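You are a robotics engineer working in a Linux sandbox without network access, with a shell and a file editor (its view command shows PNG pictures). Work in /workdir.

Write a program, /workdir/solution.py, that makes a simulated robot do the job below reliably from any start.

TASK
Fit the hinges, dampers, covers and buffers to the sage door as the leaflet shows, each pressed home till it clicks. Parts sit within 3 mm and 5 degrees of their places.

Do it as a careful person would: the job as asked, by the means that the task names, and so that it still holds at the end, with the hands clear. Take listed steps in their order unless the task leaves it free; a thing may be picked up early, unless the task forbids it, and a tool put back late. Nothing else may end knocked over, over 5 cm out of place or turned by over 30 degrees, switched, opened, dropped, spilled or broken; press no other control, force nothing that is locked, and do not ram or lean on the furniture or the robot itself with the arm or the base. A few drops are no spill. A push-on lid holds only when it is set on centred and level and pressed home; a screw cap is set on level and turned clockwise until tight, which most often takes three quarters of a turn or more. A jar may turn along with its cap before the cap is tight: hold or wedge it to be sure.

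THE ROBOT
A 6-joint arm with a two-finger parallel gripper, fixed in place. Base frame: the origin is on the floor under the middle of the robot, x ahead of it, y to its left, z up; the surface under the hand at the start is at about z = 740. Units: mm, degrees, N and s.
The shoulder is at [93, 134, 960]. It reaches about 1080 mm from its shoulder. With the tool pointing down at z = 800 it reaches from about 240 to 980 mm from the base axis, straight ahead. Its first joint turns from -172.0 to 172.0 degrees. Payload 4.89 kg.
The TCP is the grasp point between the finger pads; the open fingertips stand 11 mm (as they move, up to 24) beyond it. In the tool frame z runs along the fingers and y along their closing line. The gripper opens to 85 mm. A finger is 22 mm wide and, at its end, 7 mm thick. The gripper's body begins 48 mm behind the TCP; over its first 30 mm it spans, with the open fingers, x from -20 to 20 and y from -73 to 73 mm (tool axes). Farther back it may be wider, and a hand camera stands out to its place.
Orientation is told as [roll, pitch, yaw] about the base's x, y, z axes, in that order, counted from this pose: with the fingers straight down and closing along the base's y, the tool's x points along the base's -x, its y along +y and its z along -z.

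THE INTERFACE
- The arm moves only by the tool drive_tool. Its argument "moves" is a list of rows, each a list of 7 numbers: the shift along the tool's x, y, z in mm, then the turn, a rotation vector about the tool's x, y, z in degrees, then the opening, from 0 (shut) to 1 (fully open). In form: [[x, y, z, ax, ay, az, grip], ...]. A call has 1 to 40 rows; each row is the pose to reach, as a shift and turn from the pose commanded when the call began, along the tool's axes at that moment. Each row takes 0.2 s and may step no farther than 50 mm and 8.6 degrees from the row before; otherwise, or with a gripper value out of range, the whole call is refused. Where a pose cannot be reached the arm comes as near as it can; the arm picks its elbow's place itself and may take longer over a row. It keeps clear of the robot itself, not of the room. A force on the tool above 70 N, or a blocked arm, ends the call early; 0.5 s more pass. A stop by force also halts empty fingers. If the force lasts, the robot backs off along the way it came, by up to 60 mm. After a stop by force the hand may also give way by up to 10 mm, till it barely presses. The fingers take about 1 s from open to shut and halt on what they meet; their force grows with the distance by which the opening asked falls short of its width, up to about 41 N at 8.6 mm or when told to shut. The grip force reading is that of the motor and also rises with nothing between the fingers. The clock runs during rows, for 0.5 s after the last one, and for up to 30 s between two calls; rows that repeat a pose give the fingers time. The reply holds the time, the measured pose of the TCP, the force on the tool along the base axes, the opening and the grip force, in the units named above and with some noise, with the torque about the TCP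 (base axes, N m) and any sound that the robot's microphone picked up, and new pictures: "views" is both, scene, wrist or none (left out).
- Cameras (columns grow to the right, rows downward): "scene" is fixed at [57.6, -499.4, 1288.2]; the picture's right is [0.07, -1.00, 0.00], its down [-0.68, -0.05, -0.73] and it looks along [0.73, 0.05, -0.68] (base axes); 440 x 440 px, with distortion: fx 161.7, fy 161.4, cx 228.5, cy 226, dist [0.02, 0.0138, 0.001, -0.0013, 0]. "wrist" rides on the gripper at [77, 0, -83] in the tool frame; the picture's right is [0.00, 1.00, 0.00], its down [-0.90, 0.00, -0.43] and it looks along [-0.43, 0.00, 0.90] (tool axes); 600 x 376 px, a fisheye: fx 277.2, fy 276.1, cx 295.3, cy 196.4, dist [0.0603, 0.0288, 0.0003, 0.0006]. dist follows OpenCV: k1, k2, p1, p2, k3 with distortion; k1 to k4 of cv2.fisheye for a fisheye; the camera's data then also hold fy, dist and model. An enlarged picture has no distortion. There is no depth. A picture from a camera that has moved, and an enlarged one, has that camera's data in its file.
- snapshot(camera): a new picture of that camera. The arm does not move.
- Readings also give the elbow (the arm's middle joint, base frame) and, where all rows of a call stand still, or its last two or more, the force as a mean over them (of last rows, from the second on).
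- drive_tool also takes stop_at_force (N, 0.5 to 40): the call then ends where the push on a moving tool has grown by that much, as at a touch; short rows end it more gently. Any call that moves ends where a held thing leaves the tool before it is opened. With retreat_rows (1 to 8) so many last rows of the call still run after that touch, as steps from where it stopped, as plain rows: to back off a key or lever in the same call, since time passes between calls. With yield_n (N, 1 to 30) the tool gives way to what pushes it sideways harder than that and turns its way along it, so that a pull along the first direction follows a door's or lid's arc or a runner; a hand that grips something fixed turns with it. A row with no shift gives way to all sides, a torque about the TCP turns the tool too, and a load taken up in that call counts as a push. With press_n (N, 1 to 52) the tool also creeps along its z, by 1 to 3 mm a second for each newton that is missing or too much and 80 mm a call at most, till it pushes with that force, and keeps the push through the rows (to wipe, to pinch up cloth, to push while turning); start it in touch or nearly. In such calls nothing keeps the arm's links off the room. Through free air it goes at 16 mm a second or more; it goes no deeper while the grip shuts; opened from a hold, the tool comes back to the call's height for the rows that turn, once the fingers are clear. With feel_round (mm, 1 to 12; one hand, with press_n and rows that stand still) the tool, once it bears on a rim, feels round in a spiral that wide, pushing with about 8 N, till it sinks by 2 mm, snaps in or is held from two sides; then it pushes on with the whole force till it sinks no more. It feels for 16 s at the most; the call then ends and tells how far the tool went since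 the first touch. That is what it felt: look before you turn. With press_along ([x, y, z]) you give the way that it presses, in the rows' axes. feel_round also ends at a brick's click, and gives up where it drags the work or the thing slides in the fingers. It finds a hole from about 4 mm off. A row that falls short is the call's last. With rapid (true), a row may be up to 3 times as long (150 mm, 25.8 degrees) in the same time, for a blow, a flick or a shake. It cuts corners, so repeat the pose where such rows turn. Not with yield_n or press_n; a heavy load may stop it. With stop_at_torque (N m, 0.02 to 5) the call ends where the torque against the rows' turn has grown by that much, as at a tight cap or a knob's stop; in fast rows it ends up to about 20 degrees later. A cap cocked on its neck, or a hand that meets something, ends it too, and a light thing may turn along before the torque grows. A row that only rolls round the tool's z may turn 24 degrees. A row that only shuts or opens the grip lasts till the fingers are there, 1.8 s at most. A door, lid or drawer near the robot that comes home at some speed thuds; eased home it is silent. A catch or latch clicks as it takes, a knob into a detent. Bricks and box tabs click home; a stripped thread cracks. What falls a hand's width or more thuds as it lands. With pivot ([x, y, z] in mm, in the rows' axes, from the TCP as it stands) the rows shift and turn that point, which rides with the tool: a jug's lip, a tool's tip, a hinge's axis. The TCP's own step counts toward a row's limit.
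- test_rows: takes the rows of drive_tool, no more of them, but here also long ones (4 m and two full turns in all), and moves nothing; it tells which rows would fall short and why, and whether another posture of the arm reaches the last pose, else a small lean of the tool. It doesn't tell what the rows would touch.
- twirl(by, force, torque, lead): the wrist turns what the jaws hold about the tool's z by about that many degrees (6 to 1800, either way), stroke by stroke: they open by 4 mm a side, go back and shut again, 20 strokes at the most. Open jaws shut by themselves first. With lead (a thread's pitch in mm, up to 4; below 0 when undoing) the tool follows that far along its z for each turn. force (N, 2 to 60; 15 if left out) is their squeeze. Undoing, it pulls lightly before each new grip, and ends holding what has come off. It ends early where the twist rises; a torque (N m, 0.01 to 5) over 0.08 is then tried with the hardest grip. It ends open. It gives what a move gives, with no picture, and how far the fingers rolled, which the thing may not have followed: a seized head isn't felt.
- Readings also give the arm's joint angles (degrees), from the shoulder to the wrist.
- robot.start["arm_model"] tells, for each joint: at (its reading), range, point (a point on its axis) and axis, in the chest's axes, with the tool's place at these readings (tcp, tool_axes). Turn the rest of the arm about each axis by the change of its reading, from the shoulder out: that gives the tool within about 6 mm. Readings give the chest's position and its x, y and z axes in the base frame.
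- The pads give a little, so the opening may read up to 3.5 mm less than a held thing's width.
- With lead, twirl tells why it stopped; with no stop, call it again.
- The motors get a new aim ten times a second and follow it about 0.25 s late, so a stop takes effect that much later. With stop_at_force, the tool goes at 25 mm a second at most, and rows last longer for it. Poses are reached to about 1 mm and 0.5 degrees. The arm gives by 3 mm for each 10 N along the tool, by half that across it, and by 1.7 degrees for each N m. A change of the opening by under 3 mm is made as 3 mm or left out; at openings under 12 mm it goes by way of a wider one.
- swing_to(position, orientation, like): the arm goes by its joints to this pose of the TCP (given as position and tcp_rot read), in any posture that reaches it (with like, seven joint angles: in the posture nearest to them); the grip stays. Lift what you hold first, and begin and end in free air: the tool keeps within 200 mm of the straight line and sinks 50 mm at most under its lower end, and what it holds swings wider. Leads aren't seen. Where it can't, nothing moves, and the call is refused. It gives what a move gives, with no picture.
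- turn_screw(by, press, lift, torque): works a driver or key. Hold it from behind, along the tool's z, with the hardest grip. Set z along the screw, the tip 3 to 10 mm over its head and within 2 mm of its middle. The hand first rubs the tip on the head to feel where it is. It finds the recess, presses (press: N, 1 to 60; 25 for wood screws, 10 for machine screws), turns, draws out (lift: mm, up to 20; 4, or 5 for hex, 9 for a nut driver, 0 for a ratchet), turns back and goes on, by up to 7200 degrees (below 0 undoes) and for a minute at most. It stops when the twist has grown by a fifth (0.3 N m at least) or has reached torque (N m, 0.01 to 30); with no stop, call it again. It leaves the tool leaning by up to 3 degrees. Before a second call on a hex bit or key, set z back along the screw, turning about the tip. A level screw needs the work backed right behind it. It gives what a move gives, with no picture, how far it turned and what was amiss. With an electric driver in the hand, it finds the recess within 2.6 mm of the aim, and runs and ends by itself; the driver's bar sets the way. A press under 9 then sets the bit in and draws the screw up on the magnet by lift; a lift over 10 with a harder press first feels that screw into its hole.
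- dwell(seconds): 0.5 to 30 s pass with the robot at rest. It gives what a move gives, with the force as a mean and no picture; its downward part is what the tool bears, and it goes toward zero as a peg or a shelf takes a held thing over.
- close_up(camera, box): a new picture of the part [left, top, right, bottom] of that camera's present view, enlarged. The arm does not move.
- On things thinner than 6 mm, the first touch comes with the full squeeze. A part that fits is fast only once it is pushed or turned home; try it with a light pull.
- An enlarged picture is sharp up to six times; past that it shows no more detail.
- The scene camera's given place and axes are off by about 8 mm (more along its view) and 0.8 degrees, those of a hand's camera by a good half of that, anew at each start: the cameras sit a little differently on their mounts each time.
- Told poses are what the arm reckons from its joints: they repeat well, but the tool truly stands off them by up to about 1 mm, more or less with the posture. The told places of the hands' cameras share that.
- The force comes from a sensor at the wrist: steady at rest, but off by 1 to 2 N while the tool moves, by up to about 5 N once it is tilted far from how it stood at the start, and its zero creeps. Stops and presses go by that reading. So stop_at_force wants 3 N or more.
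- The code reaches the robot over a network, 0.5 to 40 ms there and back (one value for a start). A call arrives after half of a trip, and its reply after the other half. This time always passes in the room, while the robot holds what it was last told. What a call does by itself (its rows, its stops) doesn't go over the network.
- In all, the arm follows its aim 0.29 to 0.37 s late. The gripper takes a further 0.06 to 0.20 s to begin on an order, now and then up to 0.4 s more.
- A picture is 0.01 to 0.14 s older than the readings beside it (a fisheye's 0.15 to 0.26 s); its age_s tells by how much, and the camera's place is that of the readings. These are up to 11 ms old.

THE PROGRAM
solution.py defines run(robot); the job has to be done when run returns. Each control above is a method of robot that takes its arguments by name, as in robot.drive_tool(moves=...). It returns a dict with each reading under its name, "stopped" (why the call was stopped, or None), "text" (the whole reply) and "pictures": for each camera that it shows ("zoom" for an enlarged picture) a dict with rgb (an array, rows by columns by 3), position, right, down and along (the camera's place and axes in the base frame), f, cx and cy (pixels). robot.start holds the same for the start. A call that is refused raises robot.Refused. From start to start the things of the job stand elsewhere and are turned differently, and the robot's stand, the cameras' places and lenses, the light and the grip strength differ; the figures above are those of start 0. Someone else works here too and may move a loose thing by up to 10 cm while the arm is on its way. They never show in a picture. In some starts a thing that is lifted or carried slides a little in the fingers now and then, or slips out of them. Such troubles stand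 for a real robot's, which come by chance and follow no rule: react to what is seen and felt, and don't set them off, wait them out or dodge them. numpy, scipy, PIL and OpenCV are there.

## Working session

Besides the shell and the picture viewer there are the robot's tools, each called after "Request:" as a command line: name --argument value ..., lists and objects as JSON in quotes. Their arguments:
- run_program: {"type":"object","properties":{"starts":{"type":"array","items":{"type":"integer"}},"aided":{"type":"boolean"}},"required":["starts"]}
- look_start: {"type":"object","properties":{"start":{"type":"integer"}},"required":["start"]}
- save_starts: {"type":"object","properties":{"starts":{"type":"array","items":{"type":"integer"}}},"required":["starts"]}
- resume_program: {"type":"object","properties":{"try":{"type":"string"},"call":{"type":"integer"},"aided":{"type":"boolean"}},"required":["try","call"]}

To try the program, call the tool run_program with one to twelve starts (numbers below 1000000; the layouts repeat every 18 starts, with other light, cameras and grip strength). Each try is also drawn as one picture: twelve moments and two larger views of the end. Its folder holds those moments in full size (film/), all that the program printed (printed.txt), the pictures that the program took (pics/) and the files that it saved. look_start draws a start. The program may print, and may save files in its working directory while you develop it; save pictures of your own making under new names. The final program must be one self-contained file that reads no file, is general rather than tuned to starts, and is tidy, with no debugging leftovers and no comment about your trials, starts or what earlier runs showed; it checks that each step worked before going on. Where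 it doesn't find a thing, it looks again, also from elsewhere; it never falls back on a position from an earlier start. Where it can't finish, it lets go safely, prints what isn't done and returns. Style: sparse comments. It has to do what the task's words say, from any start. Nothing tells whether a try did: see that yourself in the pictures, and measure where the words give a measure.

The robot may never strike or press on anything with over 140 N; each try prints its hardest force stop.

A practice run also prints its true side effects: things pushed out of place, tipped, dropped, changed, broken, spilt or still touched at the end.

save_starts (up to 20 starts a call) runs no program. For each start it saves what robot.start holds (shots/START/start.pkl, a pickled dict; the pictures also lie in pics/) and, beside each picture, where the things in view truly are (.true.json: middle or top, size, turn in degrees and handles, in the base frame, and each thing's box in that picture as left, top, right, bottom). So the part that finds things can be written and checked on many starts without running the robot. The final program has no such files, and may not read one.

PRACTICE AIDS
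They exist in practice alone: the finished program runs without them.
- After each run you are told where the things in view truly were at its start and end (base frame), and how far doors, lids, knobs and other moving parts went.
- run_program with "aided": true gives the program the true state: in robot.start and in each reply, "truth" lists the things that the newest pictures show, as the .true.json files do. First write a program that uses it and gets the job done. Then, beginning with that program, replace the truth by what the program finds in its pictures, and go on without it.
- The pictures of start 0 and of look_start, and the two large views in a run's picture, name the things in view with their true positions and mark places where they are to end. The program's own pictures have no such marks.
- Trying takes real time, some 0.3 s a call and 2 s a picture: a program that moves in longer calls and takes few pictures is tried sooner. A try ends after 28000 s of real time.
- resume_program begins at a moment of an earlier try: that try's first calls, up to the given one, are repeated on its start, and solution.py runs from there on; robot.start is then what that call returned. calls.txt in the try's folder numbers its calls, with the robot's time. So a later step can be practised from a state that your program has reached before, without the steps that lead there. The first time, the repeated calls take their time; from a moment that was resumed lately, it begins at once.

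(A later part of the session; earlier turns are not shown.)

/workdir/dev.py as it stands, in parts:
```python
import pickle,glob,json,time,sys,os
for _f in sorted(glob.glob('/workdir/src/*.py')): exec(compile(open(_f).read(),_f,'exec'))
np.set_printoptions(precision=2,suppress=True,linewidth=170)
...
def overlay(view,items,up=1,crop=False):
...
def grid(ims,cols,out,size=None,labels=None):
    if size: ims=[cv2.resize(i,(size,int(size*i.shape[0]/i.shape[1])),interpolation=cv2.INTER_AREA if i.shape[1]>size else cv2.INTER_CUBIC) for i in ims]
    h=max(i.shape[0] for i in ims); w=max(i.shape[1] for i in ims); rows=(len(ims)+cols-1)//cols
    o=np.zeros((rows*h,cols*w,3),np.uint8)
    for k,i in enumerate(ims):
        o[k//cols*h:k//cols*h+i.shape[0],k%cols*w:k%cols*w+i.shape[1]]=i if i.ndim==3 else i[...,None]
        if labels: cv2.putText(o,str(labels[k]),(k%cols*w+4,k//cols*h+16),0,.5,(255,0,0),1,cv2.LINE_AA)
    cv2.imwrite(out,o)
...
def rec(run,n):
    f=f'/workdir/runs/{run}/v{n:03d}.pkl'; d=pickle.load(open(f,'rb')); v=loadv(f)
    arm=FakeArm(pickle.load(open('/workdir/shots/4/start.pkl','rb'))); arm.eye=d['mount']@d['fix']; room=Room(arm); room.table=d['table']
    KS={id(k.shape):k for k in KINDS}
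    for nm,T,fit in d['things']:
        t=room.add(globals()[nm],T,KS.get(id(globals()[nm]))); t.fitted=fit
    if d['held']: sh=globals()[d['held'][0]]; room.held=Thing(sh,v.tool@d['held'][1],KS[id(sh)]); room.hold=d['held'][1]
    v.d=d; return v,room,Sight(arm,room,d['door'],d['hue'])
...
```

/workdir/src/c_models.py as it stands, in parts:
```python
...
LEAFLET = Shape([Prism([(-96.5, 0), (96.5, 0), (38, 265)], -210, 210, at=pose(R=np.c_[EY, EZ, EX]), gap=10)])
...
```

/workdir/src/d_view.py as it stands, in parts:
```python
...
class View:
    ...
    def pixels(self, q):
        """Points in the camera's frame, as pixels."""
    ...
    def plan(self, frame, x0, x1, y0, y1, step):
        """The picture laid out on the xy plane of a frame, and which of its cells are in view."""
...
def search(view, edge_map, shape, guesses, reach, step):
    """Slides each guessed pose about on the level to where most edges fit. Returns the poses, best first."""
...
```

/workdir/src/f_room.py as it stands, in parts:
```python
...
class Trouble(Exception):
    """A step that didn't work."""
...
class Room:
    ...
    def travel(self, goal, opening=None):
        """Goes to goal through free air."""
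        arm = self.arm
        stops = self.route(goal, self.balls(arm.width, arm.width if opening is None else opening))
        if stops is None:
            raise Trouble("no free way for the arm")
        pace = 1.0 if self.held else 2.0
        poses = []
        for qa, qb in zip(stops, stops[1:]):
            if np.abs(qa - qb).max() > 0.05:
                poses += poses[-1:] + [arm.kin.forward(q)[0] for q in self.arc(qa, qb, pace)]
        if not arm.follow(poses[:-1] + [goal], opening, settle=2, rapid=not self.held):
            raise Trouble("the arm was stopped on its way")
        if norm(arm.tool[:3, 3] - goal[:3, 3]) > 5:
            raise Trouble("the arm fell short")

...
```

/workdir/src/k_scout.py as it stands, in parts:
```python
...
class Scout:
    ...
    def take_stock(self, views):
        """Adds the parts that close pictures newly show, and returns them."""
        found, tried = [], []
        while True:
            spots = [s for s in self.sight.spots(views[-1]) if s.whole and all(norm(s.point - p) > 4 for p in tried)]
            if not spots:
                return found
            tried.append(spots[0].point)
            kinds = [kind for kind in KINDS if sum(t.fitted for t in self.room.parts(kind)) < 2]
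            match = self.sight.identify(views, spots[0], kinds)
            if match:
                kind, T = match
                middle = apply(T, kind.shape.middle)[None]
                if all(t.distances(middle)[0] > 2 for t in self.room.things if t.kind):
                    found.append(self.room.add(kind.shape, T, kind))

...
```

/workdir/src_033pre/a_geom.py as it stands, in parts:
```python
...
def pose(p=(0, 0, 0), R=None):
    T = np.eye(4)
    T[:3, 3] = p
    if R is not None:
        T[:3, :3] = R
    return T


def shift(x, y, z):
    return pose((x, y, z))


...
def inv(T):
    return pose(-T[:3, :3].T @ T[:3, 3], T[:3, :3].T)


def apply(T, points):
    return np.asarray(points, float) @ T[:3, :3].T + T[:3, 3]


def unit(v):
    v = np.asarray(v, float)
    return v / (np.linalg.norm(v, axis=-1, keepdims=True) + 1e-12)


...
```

```bash
cd /workdir; python3 - <<'EOF'
s=open('dev.py').read()
s=s.replace("for _f in sorted(glob.glob('/workdir/src/*.py')): exec(compile(open(_f).read(),_f,'exec'))","for _f in sorted(glob.glob('/workdir/src/*.py')): exec(compile(open(_f).read().replace('sure=sure, scale=scale)','sure=sure, scale=scale, uv=uv, found=found)'),_f,'exec'))")
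open('dev.py','w').write(s)
EOF
cat > /tmp/b1.py <<'EOF'
exec(open('/workdir/dev.py').read())
ims=[];lab=[]
for a in sys.argv[1:]:
    run,n=a.split(':'); v,room,S=rec(run,int(n))
    T=inv(v.pose)@room.held.pose
    uv=v.pixels(apply(T,room.held.shape.middle))[0]
    h=int(16*v.f[0]/T[2,3])
    raw=cv2.getRectSubPix(v.rgb[...,::-1].copy(),(2*h,2*h),tuple(map(float,uv)))
    ov=cv2.getRectSubPix(overlay(v,[(room.held.shape,T,[v.hand])]),(2*h,2*h),tuple(map(float,uv)))
    ims+=[raw,ov]; lab+=[a,'']
grid(ims,4,'/workdir/view/out.png',size=400,labels=lab)
EOF
python3 /tmp/b1.py 033_start218:56 033_start218:60; for s in 216 217 218 219 220 221 222 223 224 225 226 227; do echo == $s; grep -A12 'pick fit buffer' runs/033_start$s/log.txt | grep -A4 'in hand' | grep 'in hand\|touch' | cut -c1-150; grep -A40 'pick fit buffer' runs/033_start$s/log.txt | grep 'push 2 ' | cut -c1-100; done
```

```text
== 216
[ 435.2 c271 v61]   in hand [-0.09  0.13 -0.01 -0.   -0.14 -0.02] 0.88 free [-0.04  0.13 -0.02 -0.   -0.36 -0.02] 0.88
[ 440.5 c274 v61]   touch 1.04 lat [-0.51 -0.12] True
[ 466.4 c290 v64]   in hand [ 0.59  0.15  0.01 -0.   -0.06 -0.04] 0.99 free [ 0.73  0.16 -0.01 -0.01 -0.63 -0.06] 0.99
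[ 472.2 c294 v64]   touch 5.84 lat [0.1  0.11] True
[ 443.7 c276 v61]   push 2 [-0.44 -0.34 -0.36] F [-1.84  0.84  4.87] w 12.4
[ 478.4 c298 v64]   push 2 [-0.12  0.32 -0.16] F [ 1.39 -3.12  3.99] w 12.1
== 217
[ 535.2 c294 v60]   in hand [ 0.16 -0.13 -0.    0.01  0.03  0.07] 0.91 free [ 0.19 -0.13 -0.03  0.01  0.03  0.07] 0.91
[ 541.7 c298 v60]   touch 0.59 lat [-0.14 -0.01] True
[ 599.6 c330 v66]   in hand [-0.06 -0.16 -0.01  0.   -0.12  0.04] 1.0 free [-0.   -0.16 -0.03  0.   -0.31  0.05] 1.0
[ 605.0 c333 v66]   touch 0.98 lat [ 0.34 -0.02] True
[ 545.0 c300 v60]   push 2 [-0.43  0.13 -0.81] F [-2.22  1.13  4.16] w 12.4
[ 608.3 c335 v66]   push 2 [ 0.13  0.47 -0.42] F [-0.56  0.44  5.01] w 12.4
== 218
[ 400.6 c248 v53]   in hand [-0.47 -0.47 -0.02  0.01 -0.21  0.14] 0.64 free [-0.41 -0.46 -0.06  0.01 -0.42  0.13] 0.64
[ 406.4 c252 v53]   touch 5.22 lat [-0.29  0.48] True
[ 434.4 c269 v56]   in hand [-0.26 -0.5  -0.01  0.01 -0.1   0.14] 0.65 free [-0.24 -0.5  -0.01  0.01 -0.18  0.14] 0.65
[ 440.1 c273 v56]   touch 6.67 lat [ 0.03 -0.53] True
[ 491.2 c302 v60]   in hand [-0.67 -0.36 -0.03  0.01 -0.31  0.11] 0.91 free [-0.58 -0.36 -0.08  0.01 -0.63  0.1 ] 0.91
[ 496.5 c305 v60]   touch 0.46 lat [-0.37  0.25] True
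[ 412.9 c256 v53]   push 2 [-0.09 -1.12 -0.58] F [ 1.99 -2.02  4.08] w 12.4
[ 501.5 c308 v60]   push 2 [-0.27  0.65 -1.14] F [-2.2   2.68  5.82] w 12.0
== 219
[ 449.3 c277 v60]   in hand [-0.19 -0.57 -0.01  0.01 -0.12  0.17] 0.65 free [-0.17 -0.57  0.01  0.01 -0.3   0.18] 0.65
[ 455.2 c281 v60]   touch 6.39 lat [-0.59 -0.19] True
[ 494.5 c304 v63]   in hand [-0.36 -0.56 -0.01  0.01 -0.18  0.15] 0.73 free [-0.34 -0.56 -0.01  0.01 -0.34  0.16] 0.72
[ 499.6 c307 v63]   touch 1.25 lat [0.47 0.13] True
[ 471.0 c290 v60]   push 2 [-0.69  0.01  0.39] F [ 3.03 -1.64  5.44] w 12.3
[ 503.0 c309 v63]   push 2 [ 0.57  0.13 -0.15] F [-1.54  0.77  4.87] w 12.0
== 220
[ 430.9 c264 v59]   in hand [-0.52  0.13 -0.02 -0.   -0.23 -0.04] 0.99 free [-0.49  0.14 -0.03 -0.   -0.39 -0.04] 0.99
[ 436.1 c267 v59]   touch 1.29 lat [-0.35 -0.32] True
[ 510.2 c312 v68]   in hand [ 0.42  0.13  0.02 -0.    0.1  -0.01] 1.0 free [ 0.42  0.13  0.03 -0.    0.1  -0.01] 1.0
[ 516.1 c316 v68]   touch 6.18 lat [0.3  0.25] True
[ 439.6 c269 v59]   push 2 [-0.15 -0.32  0.19] F [-2.63  2.98  4.02] w 12.0
[ 522.8 c320 v68]   push 2 [ 0.3  -0.25  0.48] F [1.52 0.58 5.09] w 12.0
== 221
[ 435.9 c261 v58]   in hand [-0.25 -0.46 -0.02  0.01 -0.21  0.11] 0.88 free [-0.16 -0.47 -0.05  0.01 -0.58  0.13] 0.88
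[ 442.3 c265 v58]   touch 1.21 lat [-0.08 -0.32] True
[ 469.7 c281 v61]   in hand [ 0.01 -0.52  0.    0.01 -0.1   0.13] 0.88 free [ 0.05 -0.52  0.01  0.01 -0.3   0.13] 0.88
[ 476.2 c285 v61]   touch 2.03 lat [0.87 0.02] True
[ 447.4 c268 v58]   push 2 [ 0.02 -0.22 -0.19] F [0.33 0.93 6.28] w 12.5
[ 482.8 c289 v61]   push 2 [ 0.47 -0.28  0.63] F [-1.57 -4.89  4.66] w 12.0
== 222
[ 495.8 c270 v58]   in hand [-0.65  0.6  -0.03 -0.02 -0.25 -0.17] 0.71 free [-0.56  0.61 -0.08 -0.02 -0.67 -0.2 ] 0.71
[ 502.4 c274 v58]   touch 0.52 lat [-0.26 -0.25] True
[ 527.3 c288 v61]   in hand [-0.48  0.62 -0.57 -0.02 -0.26 -0.17] 0.7 free [-0.57  0.61 -0.36 -0.02 -0.72 -0.17] 0.7
[ 533.1 c292 v61]   touch 6.13 lat [0.51 0.13] True
[ 505.8 c276 v58]   push 2 [-0.46 -0.15 -0.58] F [0.9  0.64 4.32] w 12.4
[ 550.7 c302 v61]   push 2 [-0.89  0.54 -0.17] F [ 1.76 -2.24  5.96] w 12.0
== 223
[ 493.9 c302 v67]   in hand [ 0.08 -0.01 -0.    0.   -0.05  0.02] 0.93 free [ 0.11 -0.01 -0.01  0.   -0.16  0.02] 0.93
[ 499.2 c305 v67]   touch 1.34 lat [-0.39  0.11] True
[ 524.8 c320 v70]   in hand [ 0.03  0.02 -0.   -0.   -0.09  0.  ] 0.99 free [ 0.08  0.02 -0.02 -0.   -0.27  0.  ] 0.99
[ 530.2 c323 v70]   touch 0.99 lat [0.26 0.11] True
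[ 502.6 c307 v67]   push 2 [-0.09  0.11 -0.16] F [-0.5  -2.49  4.04] w 12.4
[ 535.2 c326 v70]   push 2 [ 0.26  0.11 -0.21] F [-2.17  1.78  6.49] w 12.4
== 224
[ 487.8 c274 v58]   in hand [-0.55 -0.22 -0.02  0.01 -0.22  0.06] 0.99 free [-0.51 -0.22 -0.04  0.01 -0.42  0.06] 0.99
[ 494.9 c279 v58]   touch 4.14 lat [-0.71 -0.15] True
[ 565.0 c311 v62]   in hand [-0.17 -0.12 -0.01  0.   -0.03  0.02] 0.91 free [-0.16 -0.12 -0.02  0.   -0.01  0.02] 0.91
[ 570.8 c315 v62]   touch 6.54 lat [-0.42 -0.12] True
[ 501.6 c283 v58]   push 2 [-0.08  0.06 -0.16] F [0.34 5.59 3.82] w 12.1
[ 581.1 c321 v62]   push 2 [ 0.99  0.87 -0.26] F [-1.12 -0.69  4.93] w 12.5
== 225
[ 570.0 c332 v70]   in hand [-0.4  -0.32 -0.02  0.01 -0.17  0.09] 0.88 free [-0.36 -0.32 -0.04  0.01 -0.35  0.1 ] 0.88
[ 575.8 c336 v70]   touch 5.42 lat [-0.22 -0.03] True
[ 633.2 c368 v74]   in hand [-0.91 -0.31 -0.04  0.01 -0.35  0.06] 0.9 free [-0.85 -0.31 -0.07  0.01 -0.64  0.06] 0.9
[ 638.6 c371 v74]   touch 0.17 lat [ 0.23 -0.39] True
[ 582.4 c340 v70]   push 2 [-0.52 -0.23 -0.48] F [0.96 4.37 4.31] w 12.0
[ 642.0 c373 v74]   push 2 [ 0.53 -0.19 -1.13] F [-1.04  1.48  4.71] w 12.3
== 226
[ 466.2 c267 v58]   in hand [-0.74 -0.38 -0.03  0.01 -0.25  0.1 ] 0.82 free [-0.62 -0.4  -0.07  0.01 -0.98  0.12] 0.83
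[ 472.0 c271 v58]   touch 5.28 lat [-0.36  0.14] True
[ 512.9 c297 v64]   in hand [-0.13 -0.45 -0.01  0.01 -0.15  0.1 ] 0.9 free [-0.01 -0.48 -0.06  0.01 -0.59  0.14] 0.91
[ 519.4 c301 v64]   touch 0.69 lat [ 0.2  -0.04] True
[ 482.2 c277 v58]   push 2 [-0.66 -1.26 -0.82] F [0.18 0.25 6.98] w 12.5
[ 522.8 c303 v64]   push 2 [ 0.2   0.26 -0.51] F [-2.86 -0.67  5.67] w 11.9
== 227
[ 489.5 c308 v64]   in hand [ 0.55 -0.43  0.02  0.01 -0.    0.11] 0.89 free [ 0.65 -0.43  0.02  0.01 -0.45  0.12] 0.89
[ 494.8 c311 v64]   touch 1.34 lat [-0.68  0.35] True
[ 543.4 c341 v70]   in hand [ 0.02 -0.55 -0.    0.02 -0.1   0.14] 0.76 free [ 0.18 -0.51 -0.04  0.02 -0.79  0.14] 0.72
[ 548.9 c344 v70]   touch 0.22 lat [ 0.4 -0.1] True
[ 498.0 c313 v64]   push 2 [-0.82  0.49  0.04] F [-0.09  0.58  4.92] w 12.1
[ 552.1 c346 v70]   push 2 [ 0.4  -0.1  -1.08] F [-0.26  0.38  5.13] w 12.4
```

View /workdir/view/out.png

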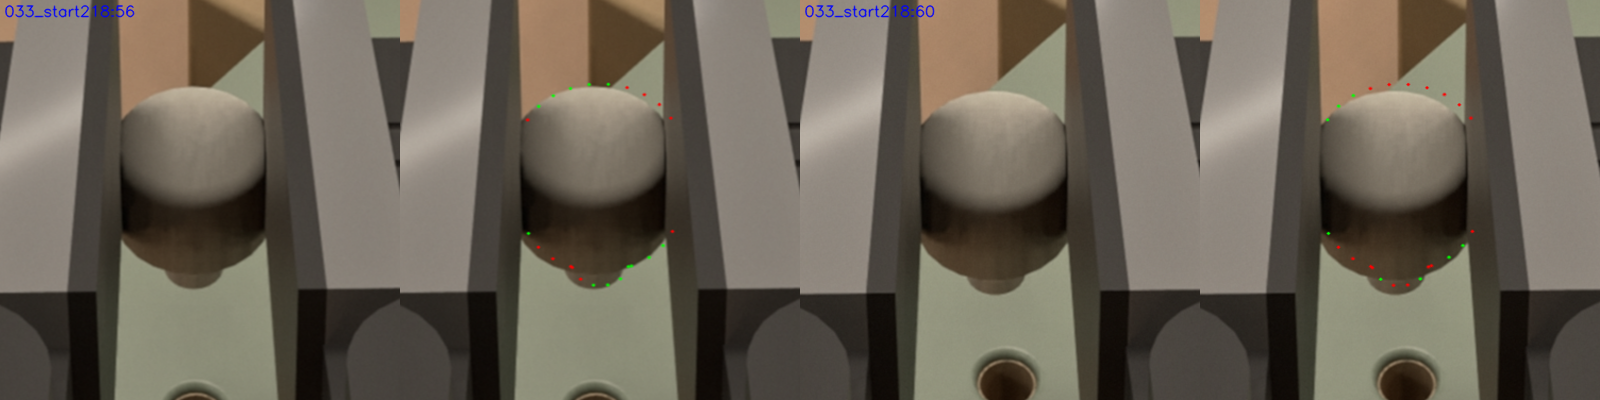

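```bash
cd /workdir; python3 - <<'EOF'
import cv2,numpy as np
ims=[cv2.resize(cv2.imread(f'runs/033_start{s}/film.png')[600:1000,640:1280],(480,300),interpolation=cv2.INTER_AREA) for s in range(216,228)]
cv2.imwrite('view/out.png',np.vstack([np.hstack(ims[i:i+3]) for i in range(0,12,3)]))
EOF
```

```text
(no output)
```

View /workdir/view/out.png

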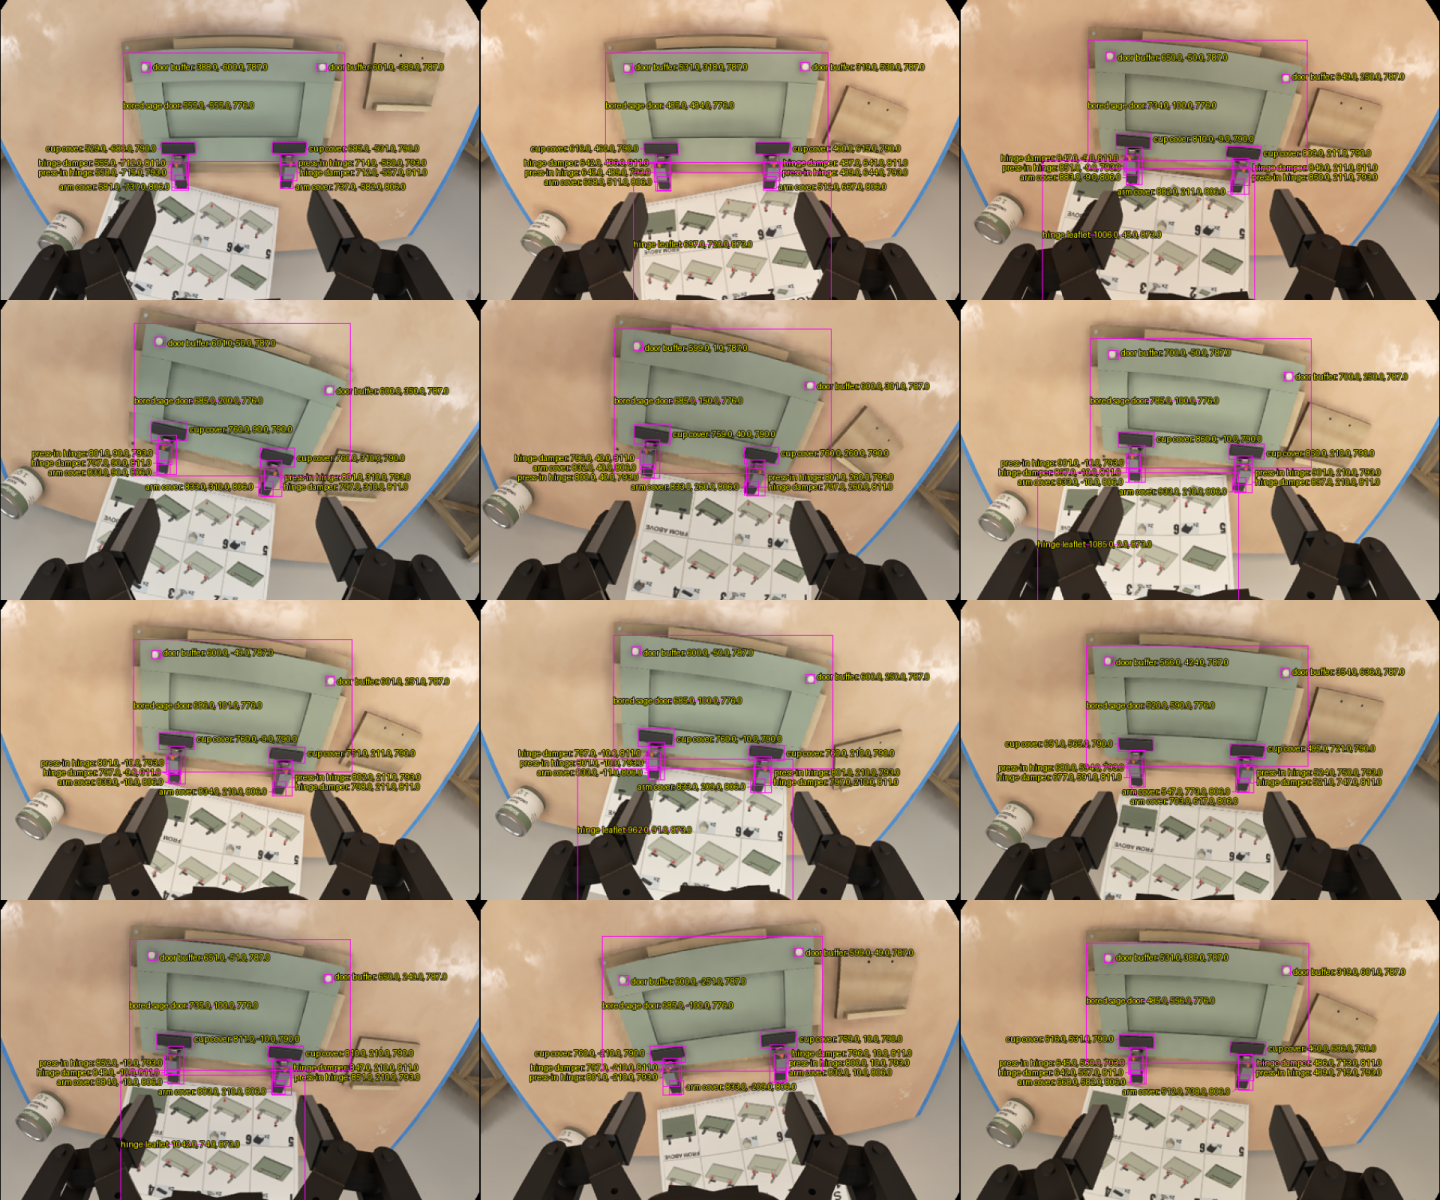

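```bash
cd /workdir; grep -h 'fixture LEAFLET' runs/033_start2*/log.txt | cut -c1-100; cat > /tmp/lf.py <<'EOF'
exec(open('/workdir/dev.py').read())
import re
ims=[];lab=[]
for s in sys.argv[1:]:
    run=f'033_start{s}'
    l=[x for x in open(f'/workdir/runs/{run}/log.txt') if 'fixture LEAFLET' in x][-1]
    n=int(re.search(r' v(\d+)\]',l).group(1))
    v,_,_=rec(run,n); _,room,_=rec(run,n+1)
    T=[t for t in room.things if t.shape is LEAFLET][0].pose
    a=apply(T,[-210,-96.5,0]); b=apply(T,[-210,38,265]); x=T[:3,0]; up=unit(b-a)
    F=pose(b,np.c_[x,-up,np.cross(x,-up)])
    im,_=v.plan(F,0,420,0,300,0.6); ims.append(im[...,::-1]); lab.append(s)
grid(ims,2,'/workdir/view/out.png',labels=lab)
EOF
python3 /tmp/lf.py 216 219 222 227
```

```text
[  34.0 c29 v12] fixture LEAFLET [110.  312.6 -46. ] 0.69
[  35.0 c29 v12] fixture LEAFLET [-16.7 319.2 -46. ] 0.74
[  34.9 c29 v12] fixture LEAFLET [ 53.6 273.7 -46. ] 0.68
[  34.8 c29 v12] fixture LEAFLET [ 32. 334. -46.] 0.66
[  34.9 c29 v12] fixture LEAFLET [-97.6 302.5 -46. ] 0.65
[  35.5 c29 v12] fixture LEAFLET [ 99.8 301.9 -46. ] 0.76
[  35.6 c29 v12] fixture LEAFLET [ -8.1 349.8 -46. ] 0.97
[  34.5 c29 v12] fixture LEAFLET [  9.5 278.6 -46. ] 0.65
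[  34.5 c29 v12] fixture LEAFLET [-19.  370.9 -46. ] 0.9
[  35.6 c29 v12] fixture LEAFLET [ 26.5 309.6 -46. ] 0.69
[  35.4 c29 v12] fixture LEAFLET [-16.6 343.9 -46. ] 0.95
[  33.5 c29 v12] fixture LEAFLET [ 57.2 344.2 -46. ] 0.62
```

View /workdir/view/out.png

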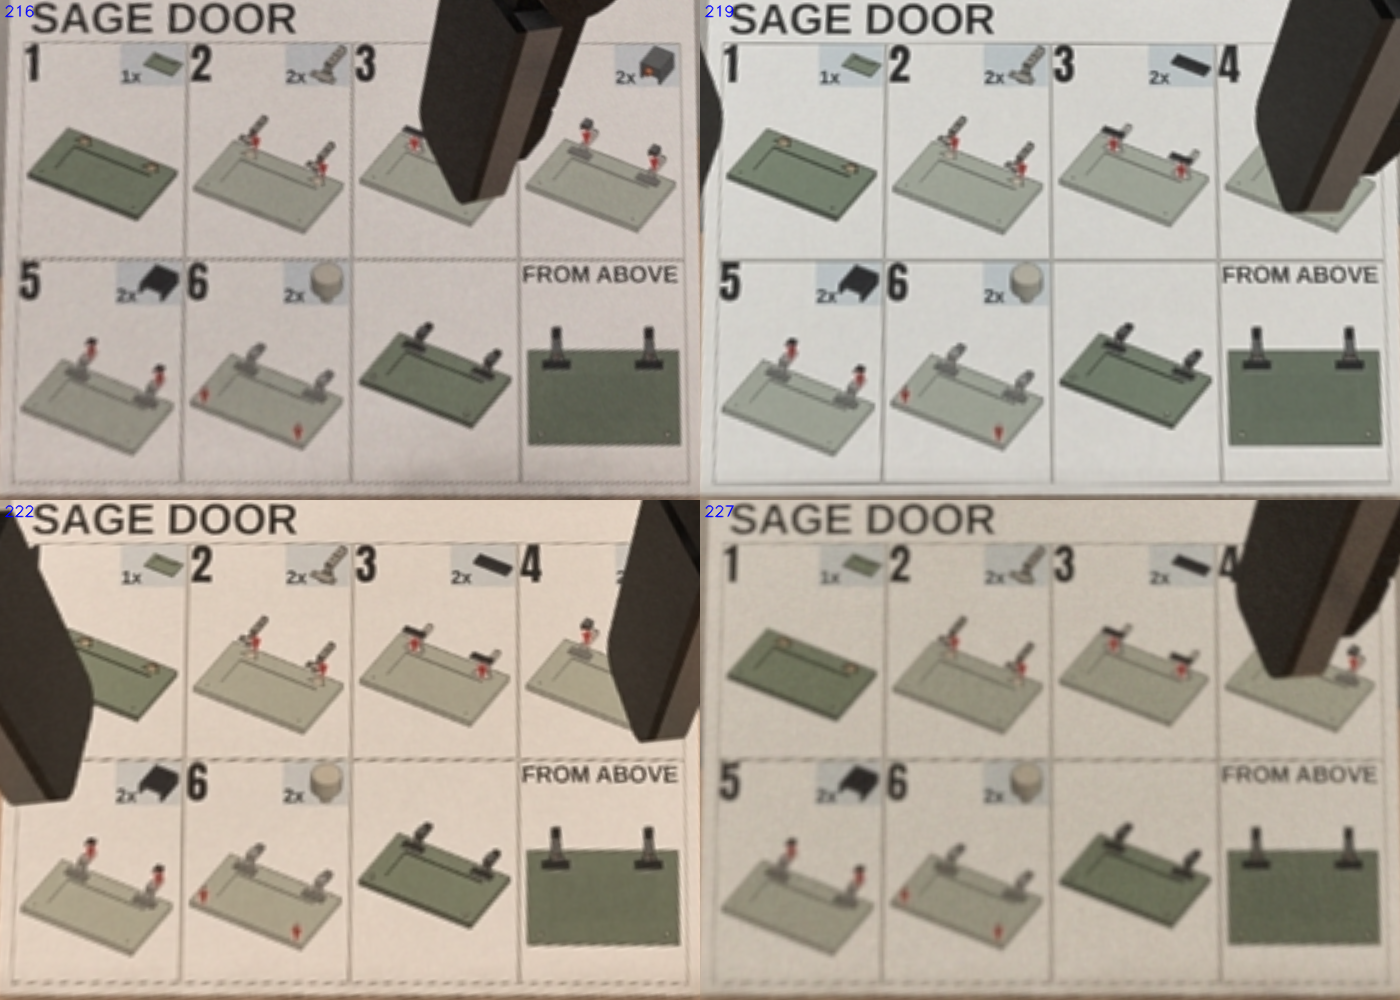

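```bash
cd /workdir; cat > /tmp/ed.py <<'EOF'
def sub(f,a,b):
    p='/workdir/'+f; s=open(p).read(); assert s.count(a)==1,(f,a,s.count(a)); open(p,'w').write(s.replace(a,b))
EOF
python3 - <<'EOF'
exec(open('/tmp/ed.py').read())
sub('src/f_room.py','raise Trouble("the arm was stopped on its way")','raise Trouble(arm.stopped)')
sub('src/k_scout.py','''                kind, T = match
''','''                kind, T = match
                T = shift(0, 0, max(0, self.room.table - apply(T, kind.shape.corners)[:, 2].min())) @ T
''')
EOF
./mk.sh x_log.py; python3 -c "import solution"
```

```text
(no output)
```

Request:
run_program --starts '[228,229,230,231,232,233,235,242,246,248,251,253]'

```text
start 228: the program ran to its end; ended at 506 s after 317 calls; force stops 0; side effects: none; picture: runs/034_start228/film.png
truly, at the start (base frame, mm): press-in hinge middle [633.0, 425.0, 753.0], turned 6.0 degrees; press-in hinge middle [891.0, 332.0, 770.0], turned -73.0 degrees; cup cover middle [997.0, -321.0, 744.0], turned -53.0 degrees; cup cover middle [688.0, -197.0, 744.0], turned 73.0 degrees; hinge damper middle [901.0, -272.0, 750.0], turned 149.0 degrees; hinge damper middle [792.0, -218.0, 750.0], turned 78.0 degrees; arm cover middle [746.0, -303.0, 745.0], turned 68.0 degrees; arm cover middle [639.0, -350.0, 745.0], turned 138.0 degrees; door buffer middle [694.0, 324.0, 746.0], turned -92.0 degrees
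truly, at the end (base frame, mm): press-in hinge middle [901.0, -59.0, 793.0], turned -90.0 degrees; press-in hinge middle [901.0, 161.0, 793.0], turned -90.0 degrees; cup cover middle [860.0, -59.0, 790.0], turned -89.0 degrees; cup cover middle [860.0, 161.0, 790.0], turned -90.0 degrees; hinge damper middle [897.0, 161.0, 811.0], turned -90.0 degrees; hinge damper middle [897.0, -59.0, 811.0], turned -90.0 degrees; arm cover middle [933.0, 161.0, 806.0], turned 90.0 degrees; arm cover middle [933.0, -59.0, 806.0], turned 90.0 degrees; door buffer middle [700.0, 200.0, 787.0], turned 83.0 degrees; door buffer middle [700.0, -100.0, 787.0], turned -56.0 degrees; bored sage door middle [785.0, 51.0, 776.0], turned -90.0 degrees
all parts are fitted

start 229: the program ran to its end; ended at 539 s after 329 calls; force stops 0; side effects: none; picture: runs/034_start229/film.png
truly, at the start (base frame, mm): press-in hinge middle [518.0, 374.0, 753.0], turned 167.0 degrees; press-in hinge middle [530.0, 516.0, 753.0], turned 36.0 degrees; cup cover middle [752.0, -355.0, 744.0], turned -105.0 degrees; cup cover middle [850.0, -192.0, 744.0], turned 66.0 degrees; hinge damper middle [812.0, -280.0, 750.0], turned 154.0 degrees; hinge damper middle [424.0, -47.0, 750.0], turned -21.0 degrees; arm cover middle [540.0, -248.0, 745.0], turned -24.0 degrees; arm cover middle [523.0, -75.0, 745.0], turned 165.0 degrees; bored sage door middle [685.0, 150.0, 776.0], turned -90.0 degrees; hinge rest middle [680.0, 495.0, 756.0], turned -90.0 degrees
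truly, at the end (base frame, mm): press-in hinge middle [802.0, 40.0, 793.0], turned -90.0 degrees; press-in hinge middle [801.0, 260.0, 793.0], turned -90.0 degrees; cup cover middle [760.0, 260.0, 790.0], turned -90.0 degrees; cup cover middle [761.0, 40.0, 790.0], turned -90.0 degrees; hinge damper middle [798.0, 40.0, 811.0], turned -90.0 degrees; hinge damper middle [797.0, 260.0, 811.0], turned -90.0 degrees; arm cover middle [833.0, 260.0, 806.0], turned 90.0 degrees; arm cover middle [834.0, 40.0, 806.0], turned -90.0 degrees; door buffer middle [600.0, 299.0, 787.0], turned 61.0 degrees; door buffer middle [601.0, -1.0, 787.0], turned -42.0 degrees; bored sage door middle [685.0, 149.0, 776.0], turned -90.0 degrees
right cup cover: stopped in row 9: the held thing left the tool; the commanded pose is now the measured one
right arm cover: stopped in row 6: the held thing left the tool; the commanded pose is now the measured one
all parts are fitted

start 230: the program ran to its end; ended at 469 s after 281 calls; force stops 0; side effects: none; picture: runs/034_start230/film.png
truly, at the start (base frame, mm): press-in hinge middle [786.0, 567.0, 764.0], turned 94.0 degrees; press-in hinge middle [846.0, 386.0, 770.0], turned 77.0 degrees; cup cover middle [712.0, -215.0, 744.0], turned 18.0 degrees; cup cover middle [574.0, -161.0, 744.0], turned -17.0 degrees; hinge damper middle [590.0, -313.0, 750.0], turned 84.0 degrees; hinge damper middle [915.0, -154.0, 750.0], turned 58.0 degrees; arm cover middle [938.0, -206.0, 745.0], turned -177.0 degrees; arm cover middle [507.0, 83.0, 745.0], turned 64.0 degrees; door buffer middle [519.0, 479.0, 746.0], turned -19.0 degrees; door buffer middle [553.0, 218.0, 746.0], turned 97.0 degrees; bored sage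 door middle [735.0, 100.0, 776.0], turned -90.0 degrees
truly, at the end (base frame, mm): press-in hinge middle [851.0, 210.0, 793.0], turned -90.0 degrees; press-in hinge middle [850.0, -10.0, 793.0], turned -90.0 degrees; cup cover middle [810.0, 210.0, 790.0], turned -90.0 degrees; cup cover middle [809.0, -10.0, 790.0], turned -90.0 degrees; hinge damper middle [847.0, 210.0, 811.0], turned -90.0 degrees; hinge damper middle [846.0, -10.0, 811.0], turned -91.0 degrees; arm cover middle [882.0, -11.0, 806.0], turned 90.0 degrees; arm cover middle [883.0, 209.0, 806.0], turned 90.0 degrees; door buffer middle [651.0, 251.0, 787.0], turned 76.0 degrees; door buffer middle [649.0, -49.0, 787.0], turned -42.0 degrees; bored sage door middle [735.0, 100.0, 776.0], turned -90.0 degrees
all parts are fitted

start 231: the program ran to its end; ended at 973 s after 616 calls; force stops 0; side effects: none; picture: runs/034_start231/film.png
truly, at the start (base frame, mm): press-in hinge middle [677.0, 274.0, 762.0], turned 127.0 degrees; press-in hinge middle [567.0, 303.0, 753.0], turned -176.0 degrees; cup cover middle [807.0, -341.0, 744.0], turned -6.0 degrees; cup cover middle [478.0, -206.0, 744.0], turned 94.0 degrees; hinge damper middle [750.0, -272.0, 750.0], turned 174.0 degrees; hinge damper middle [843.0, -437.0, 750.0], turned 133.0 degrees; arm cover middle [625.0, -230.0, 745.0], turned 170.0 degrees; arm cover middle [774.0, -481.0, 745.0], turned -7.0 degrees; door buffer middle [541.0, -67.0, 746.0], turned -26.0 degrees; bored sage door middle [735.0, 0.0, 776.0], turned -90.0 degrees
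truly, at the end (base frame, mm): press-in hinge middle [850.0, -110.0, 793.0], turned -90.0 degrees; press-in hinge middle [851.0, 110.0, 793.0], turned -90.0 degrees; cup cover middle [810.0, 110.0, 790.0], turned -90.0 degrees; cup cover middle [809.0, -110.0, 791.0], turned -88.0 degrees; hinge damper middle [847.0, 110.0, 811.0], turned -90.0 degrees; hinge damper middle [846.0, -110.0, 811.0], turned -90.0 degrees; arm cover middle [882.0, -110.0, 806.0], turned -90.0 degrees; arm cover middle [883.0, 110.0, 806.0], turned -91.0 degrees; door buffer middle [649.0, -149.0, 787.0], turned -65.0 degrees; door buffer middle [650.0, 151.0, 787.0], turned 59.0 degrees; bored sage door middle [735.0, 0.0, 776.0], turned -90.0 degrees; hinge leaflet middle [1045.0, 92.0, 873.0], turned -72.0 degrees
back to front
right cup cover: the cup cover slipped out
right cup cover: no cup cover to be had
right cup cover: no cup cover to be had
right cup cover: no cup cover to be had
right cup cover: no cup cover to be had
not fitted: right cup cover

start 232: the program ran to its end; ended at 461 s after 293 calls; force stops 0; side effects: none; picture: runs/034_start232/film.png
truly, at the start (base frame, mm): press-in hinge middle [601.0, 473.0, 753.0], turned -147.0 degrees; press-in hinge middle [866.0, 493.0, 753.0], turned -165.0 degrees; cup cover middle [628.0, -234.0, 744.0], turned 91.0 degrees; cup cover middle [961.0, -110.0, 744.0], turned -36.0 degrees; hinge damper middle [744.0, -200.0, 750.0], turned -173.0 degrees; hinge damper middle [741.0, -257.0, 750.0], turned -15.0 degrees; arm cover middle [865.0, -107.0, 745.0], turned 141.0 degrees; arm cover middle [665.0, -115.0, 745.0], turned 167.0 degrees; door buffer middle [670.0, 650.0, 746.0], turned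 -63.0 degrees; door buffer middle [560.0, 107.0, 746.0], turned -146.0 degrees
truly, at the end (base frame, mm): press-in hinge middle [851.0, 260.0, 793.0], turned -90.0 degrees; press-in hinge middle [851.0, 40.0, 793.0], turned -90.0 degrees; cup cover middle [810.0, 40.0, 790.0], turned -90.0 degrees; cup cover middle [810.0, 260.0, 790.0], turned -90.0 degrees; hinge damper middle [847.0, 40.0, 811.0], turned -90.0 degrees; hinge damper middle [847.0, 260.0, 811.0], turned -90.0 degrees; arm cover middle [883.0, 260.0, 806.0], turned -90.0 degrees; arm cover middle [883.0, 40.0, 806.0], turned -90.0 degrees; door buffer middle [650.0, 0.0, 787.0], turned -51.0 degrees; door buffer middle [650.0, 300.0, 787.0], turned 82.0 degrees; bored sage door middle [735.0, 150.0, 776.0], turned -90.0 degrees; hinge leaflet middle [1034.0, 191.0, 873.0], turned -101.0 degrees
back to front
all parts are fitted

start 233: the program ran to its end; ended at 537 s after 341 calls; force stops 0; side effects: none; picture: runs/034_start233/film.png
truly, at the start (base frame, mm): press-in hinge middle [782.0, 410.0, 768.0], turned 118.0 degrees; press-in hinge middle [559.0, 408.0, 753.0], turned -83.0 degrees; cup cover middle [791.0, -423.0, 744.0], turned -70.0 degrees; cup cover middle [537.0, -466.0, 744.0], turned -68.0 degrees; hinge damper middle [835.0, -349.0, 750.0], turned -157.0 degrees; hinge damper middle [703.0, -246.0, 750.0], turned 20.0 degrees; arm cover middle [887.0, -263.0, 745.0], turned 158.0 degrees; arm cover middle [615.0, -260.0, 745.0], turned -175.0 degrees; door buffer middle [637.0, 448.0, 746.0], turned 99.0 degrees; bored sage door middle [685.0, 0.0, 776.0], turned -90.0 degrees; hinge rest middle [714.0, 349.0, 756.0], turned -87.0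 degrees
truly, at the end (base frame, mm): press-in hinge middle [802.0, 110.0, 793.0], turned -90.0 degrees; press-in hinge middle [801.0, -110.0, 793.0], turned -90.0 degrees; cup cover middle [761.0, 110.0, 790.0], turned -90.0 degrees; cup cover middle [760.0, -110.0, 790.0], turned -90.0 degrees; hinge damper middle [797.0, -110.0, 811.0], turned -91.0 degrees; hinge damper middle [798.0, 110.0, 811.0], turned -90.0 degrees; arm cover middle [833.0, -110.0, 806.0], turned -90.0 degrees; arm cover middle [834.0, 110.0, 806.0], turned -90.0 degrees; door buffer middle [600.0, -150.0, 787.0], turned 150.0 degrees; door buffer middle [601.0, 150.0, 787.0], turned 56.0 degrees; bored sage door middle [685.0, 0.0, 776.0], turned -90.0 degrees
right cup cover: the cup cover didn't find its seat
right cup cover: something is under the fingers
all parts are fitted

start 235: the program ran to its end; ended at 1915 s after 635 calls; force stops 0; side effects: none; picture: runs/034_start235/film.png
truly, at the start (base frame, mm): press-in hinge middle [265.0, 871.0, 762.0], turned -27.0 degrees; press-in hinge middle [153.0, 603.0, 753.0], turned 20.0 degrees; cup cover middle [710.0, 358.0, 744.0], turned -52.0 degrees; cup cover middle [915.0, 293.0, 744.0], turned 34.0 degrees; hinge damper middle [594.0, 169.0, 750.0], turned -23.0 degrees; hinge damper middle [767.0, 253.0, 750.0], turned -44.0 degrees; arm cover middle [810.0, 395.0, 745.0], turned -99.0 degrees; arm cover middle [764.0, 189.0, 745.0], turned -42.0 degrees; door buffer middle [304.0, 460.0, 748.0], turned -134.0 degrees
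truly, at the end (base frame, mm): press-in hinge middle [614.0, 503.0, 797.0], turned 26.0 degrees; press-in hinge middle [489.0, 644.0, 793.0], turned -45.0 degrees; cup cover middle [710.0, 358.0, 744.0], turned -52.0 degrees; cup cover middle [459.0, 615.0, 790.0], turned -45.0 degrees; hinge damper middle [594.0, 169.0, 750.0], turned -23.0 degrees; hinge damper middle [486.0, 641.0, 811.0], turned -46.0 degrees; arm cover middle [810.0, 395.0, 745.0], turned -99.0 degrees; arm cover middle [511.0, 666.0, 806.0], turned -46.0 degrees; door buffer middle [529.0, 318.0, 787.0], turned 21.0 degrees; door buffer middle [318.0, 530.0, 787.0], turned 137.0 degrees; bored sage door middle [484.0, 484.0, 776.0], turned -45.0 degrees; hinge leaflet middle [697.0, 720.0, 873.0], turned -31.0 degrees
right hinge: stopped in row 6: the held thing left the tool; the commanded pose is now the measured one
right hinge: no hinge to be had
right hinge: no hinge to be had
right hinge: no hinge to be had
right hinge: no hinge to be had
not fitted: right hinge, right cup cover, right damper, right arm cover

start 242: the program ran to its end; ended at 666 s after 403 calls; force stops 0; side effects: none; picture: runs/034_start242/film.png
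truly, at the start (base frame, mm): press-in hinge middle [351.0, 780.0, 765.0], turned -135.0 degrees; press-in hinge middle [196.0, 948.0, 753.0], turned -48.0 degrees; cup cover middle [508.0, 351.0, 744.0], turned -168.0 degrees; cup cover middle [925.0, 543.0, 744.0], turned -155.0 degrees; hinge damper middle [621.0, 222.0, 750.0], turned -117.0 degrees; hinge damper middle [716.0, 410.0, 750.0], turned 69.0 degrees; arm cover middle [677.0, 269.0, 745.0], turned 115.0 degrees; arm cover middle [788.0, 230.0, 745.0], turned -92.0 degrees; door buffer middle [345.0, 561.0, 748.0], turned -135.0 degrees; door buffer middle [188.0, 590.0, 746.0], turned 80.0 degrees; bored sage door middle [520.0, 590.0, 776.0], turned -45.0 degrees
truly, at the end (base frame, mm): press-in hinge middle [524.0, 750.0, 793.0], turned -45.0 degrees; press-in hinge middle [680.0, 594.0, 793.0], turned -45.0 degrees; cup cover middle [651.0, 565.0, 790.0], turned -45.0 degrees; cup cover middle [495.0, 721.0, 790.0], turned -45.0 degrees; hinge damper middle [677.0, 591.0, 811.0], turned -45.0 degrees; hinge damper middle [521.0, 747.0, 811.0], turned -45.0 degrees; arm cover middle [547.0, 773.0, 806.0], turned -45.0 degrees; arm cover middle [702.0, 617.0, 806.0], turned 134.0 degrees; door buffer middle [566.0, 424.0, 787.0], turned 15.0 degrees; door buffer middle [354.0, 636.0, 787.0], turned 141.0 degrees; bored sage door middle [520.0, 590.0, 776.0], turned -45.0 degrees
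left cup cover: the cup cover isn't where it was
right cup cover: no cup cover to be had
right arm cover: stopped in row 20: the held thing left the tool; the commanded pose is now the measured one
right arm cover: the arm cover didn't find its seat
all parts are fitted

start 246: the program ran to its end; ended at 487 s after 312 calls; force stops 0; side effects: none; picture: runs/034_start246/film.png
truly, at the start (base frame, mm): press-in hinge middle [633.0, 425.0, 753.0], turned 6.0 degrees; press-in hinge middle [891.0, 332.0, 770.0], turned -73.0 degrees; cup cover middle [997.0, -321.0, 744.0], turned -53.0 degrees; cup cover middle [688.0, -197.0, 744.0], turned 73.0 degrees; hinge damper middle [901.0, -272.0, 750.0], turned 149.0 degrees; hinge damper middle [792.0, -218.0, 750.0], turned 78.0 degrees; arm cover middle [746.0, -303.0, 745.0], turned 68.0 degrees; arm cover middle [639.0, -350.0, 745.0], turned 138.0 degrees; door buffer middle [694.0, 324.0, 746.0], turned -92.0 degrees
truly, at the end (base frame, mm): press-in hinge middle [902.0, -60.0, 793.0], turned -90.0 degrees; press-in hinge middle [901.0, 160.0, 793.0], turned -90.0 degrees; cup cover middle [861.0, -60.0, 790.0], turned -90.0 degrees; cup cover middle [860.0, 160.0, 790.0], turned -90.0 degrees; hinge damper middle [898.0, -60.0, 811.0], turned -90.0 degrees; hinge damper middle [897.0, 160.0, 811.0], turned -90.0 degrees; arm cover middle [934.0, -60.0, 806.0], turned -90.0 degrees; arm cover middle [933.0, 160.0, 806.0], turned -90.0 degrees; door buffer middle [701.0, -101.0, 787.0], turned -55.0 degrees; door buffer middle [700.0, 199.0, 787.0], turned 77.0 degrees; bored sage door middle [785.0, 49.0, 776.0], turned -90.0 degrees
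all parts are fitted

start 248: the program ran to its end; ended at 536 s after 332 calls; force stops 0; side effects: none; picture: runs/034_start248/film.png
truly, at the start (base frame, mm): press-in hinge middle [786.0, 567.0, 764.0], turned 94.0 degrees; press-in hinge middle [846.0, 386.0, 770.0], turned 77.0 degrees; cup cover middle [712.0, -215.0, 744.0], turned 18.0 degrees; cup cover middle [574.0, -161.0, 744.0], turned -17.0 degrees; hinge damper middle [590.0, -313.0, 750.0], turned 84.0 degrees; hinge damper middle [915.0, -154.0, 750.0], turned 58.0 degrees; arm cover middle [938.0, -206.0, 745.0], turned -177.0 degrees; arm cover middle [507.0, 83.0, 745.0], turned 64.0 degrees; door buffer middle [519.0, 479.0, 746.0], turned -19.0 degrees; door buffer middle [553.0, 218.0, 746.0], turned 97.0 degrees; hinge rest middle [806.0, 481.0, 756.0], turned -105.0 degrees; bored sage door middle [735.0, 100.0, 776.0], turned -90.0 degrees
truly, at the end (base frame, mm): press-in hinge middle [851.0, 209.0, 793.0], turned -90.0 degrees; press-in hinge middle [850.0, -10.0, 793.0], turned -90.0 degrees; cup cover middle [810.0, 210.0, 790.0], turned -90.0 degrees; cup cover middle [809.0, -10.0, 790.0], turned -90.0 degrees; hinge damper middle [847.0, 209.0, 811.0], turned -90.0 degrees; hinge damper middle [846.0, -10.0, 811.0], turned -90.0 degrees; arm cover middle [883.0, 209.0, 806.0], turned 90.0 degrees; arm cover middle [882.0, -10.0, 806.0], turned -90.0 degrees; door buffer middle [651.0, 251.0, 787.0], turned 77.0 degrees; door buffer middle [649.0, -49.0, 787.0], turned -43.0 degrees; bored sage door middle [735.0, 100.0, 776.0], turned -90.0 degrees
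right hinge: the hinge didn't find its seat
all parts are fitted

start 251: the program ran to its end; ended at 470 s after 296 calls; force stops 0; side effects: none; picture: runs/034_start251/film.png
truly, at the start (base frame, mm): press-in hinge middle [782.0, 410.0, 768.0], turned 118.0 degrees; press-in hinge middle [559.0, 408.0, 753.0], turned -83.0 degrees; cup cover middle [791.0, -423.0, 744.0], turned -70.0 degrees; cup cover middle [537.0, -466.0, 744.0], turned -68.0 degrees; hinge damper middle [835.0, -349.0, 750.0], turned -157.0 degrees; hinge damper middle [703.0, -246.0, 750.0], turned 20.0 degrees; arm cover middle [887.0, -262.0, 745.0], turned 158.0 degrees; arm cover middle [615.0, -260.0, 745.0], turned -175.0 degrees; door buffer middle [636.0, 448.0, 746.0], turned 99.0 degrees
truly, at the end (base frame, mm): press-in hinge middle [801.0, 110.0, 793.0], turned -90.0 degrees; press-in hinge middle [802.0, -110.0, 793.0], turned -90.0 degrees; cup cover middle [760.0, 110.0, 790.0], turned -90.0 degrees; cup cover middle [761.0, -110.0, 790.0], turned -90.0 degrees; hinge damper middle [797.0, 110.0, 811.0], turned -90.0 degrees; hinge damper middle [798.0, -110.0, 811.0], turned -90.0 degrees; arm cover middle [834.0, -110.0, 806.0], turned 90.0 degrees; arm cover middle [833.0, 110.0, 806.0], turned -90.0 degrees; door buffer middle [601.0, -150.0, 787.0], turned 147.0 degrees; door buffer middle [600.0, 150.0, 787.0], turned 50.0 degrees; bored sage door middle [686.0, 0.0, 776.0], turned -90.0 degrees
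right hinge: the hinge isn't where it was
all parts are fitted

start 253: the program ran to its end; ended at 601 s after 346 calls; force stops 0; side effects: none; picture: runs/034_start253/film.png
truly, at the start (base frame, mm): press-in hinge middle [265.0, 871.0, 762.0], turned -27.0 degrees; press-in hinge middle [153.0, 603.0, 753.0], turned 20.0 degrees; cup cover middle [710.0, 358.0, 744.0], turned -52.0 degrees; cup cover middle [915.0, 293.0, 744.0], turned 34.0 degrees; hinge damper middle [594.0, 169.0, 750.0], turned -23.0 degrees; hinge damper middle [767.0, 253.0, 750.0], turned -44.0 degrees; arm cover middle [810.0, 395.0, 745.0], turned -99.0 degrees; arm cover middle [764.0, 189.0, 745.0], turned -42.0 degrees; door buffer middle [397.0, 703.0, 748.0], turned 127.0 degrees; door buffer middle [304.0, 460.0, 748.0], turned -134.0 degrees
truly, at the end (base frame, mm): press-in hinge middle [644.0, 487.0, 793.0], turned -45.0 degrees; press-in hinge middle [489.0, 643.0, 793.0], turned -45.0 degrees; cup cover middle [615.0, 458.0, 790.0], turned -45.0 degrees; cup cover middle [460.0, 614.0, 790.0], turned -45.0 degrees; hinge damper middle [641.0, 485.0, 811.0], turned -45.0 degrees; hinge damper middle [486.0, 640.0, 811.0], turned -45.0 degrees; arm cover middle [511.0, 666.0, 806.0], turned 135.0 degrees; arm cover middle [667.0, 510.0, 806.0], turned -45.0 degrees; door buffer middle [530.0, 317.0, 787.0], turned 24.0 degrees; door buffer middle [318.0, 529.0, 787.0], turned 122.0 degrees; bored sage door middle [484.0, 483.0, 776.0], turned -45.0 degrees
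all parts are fitted
```

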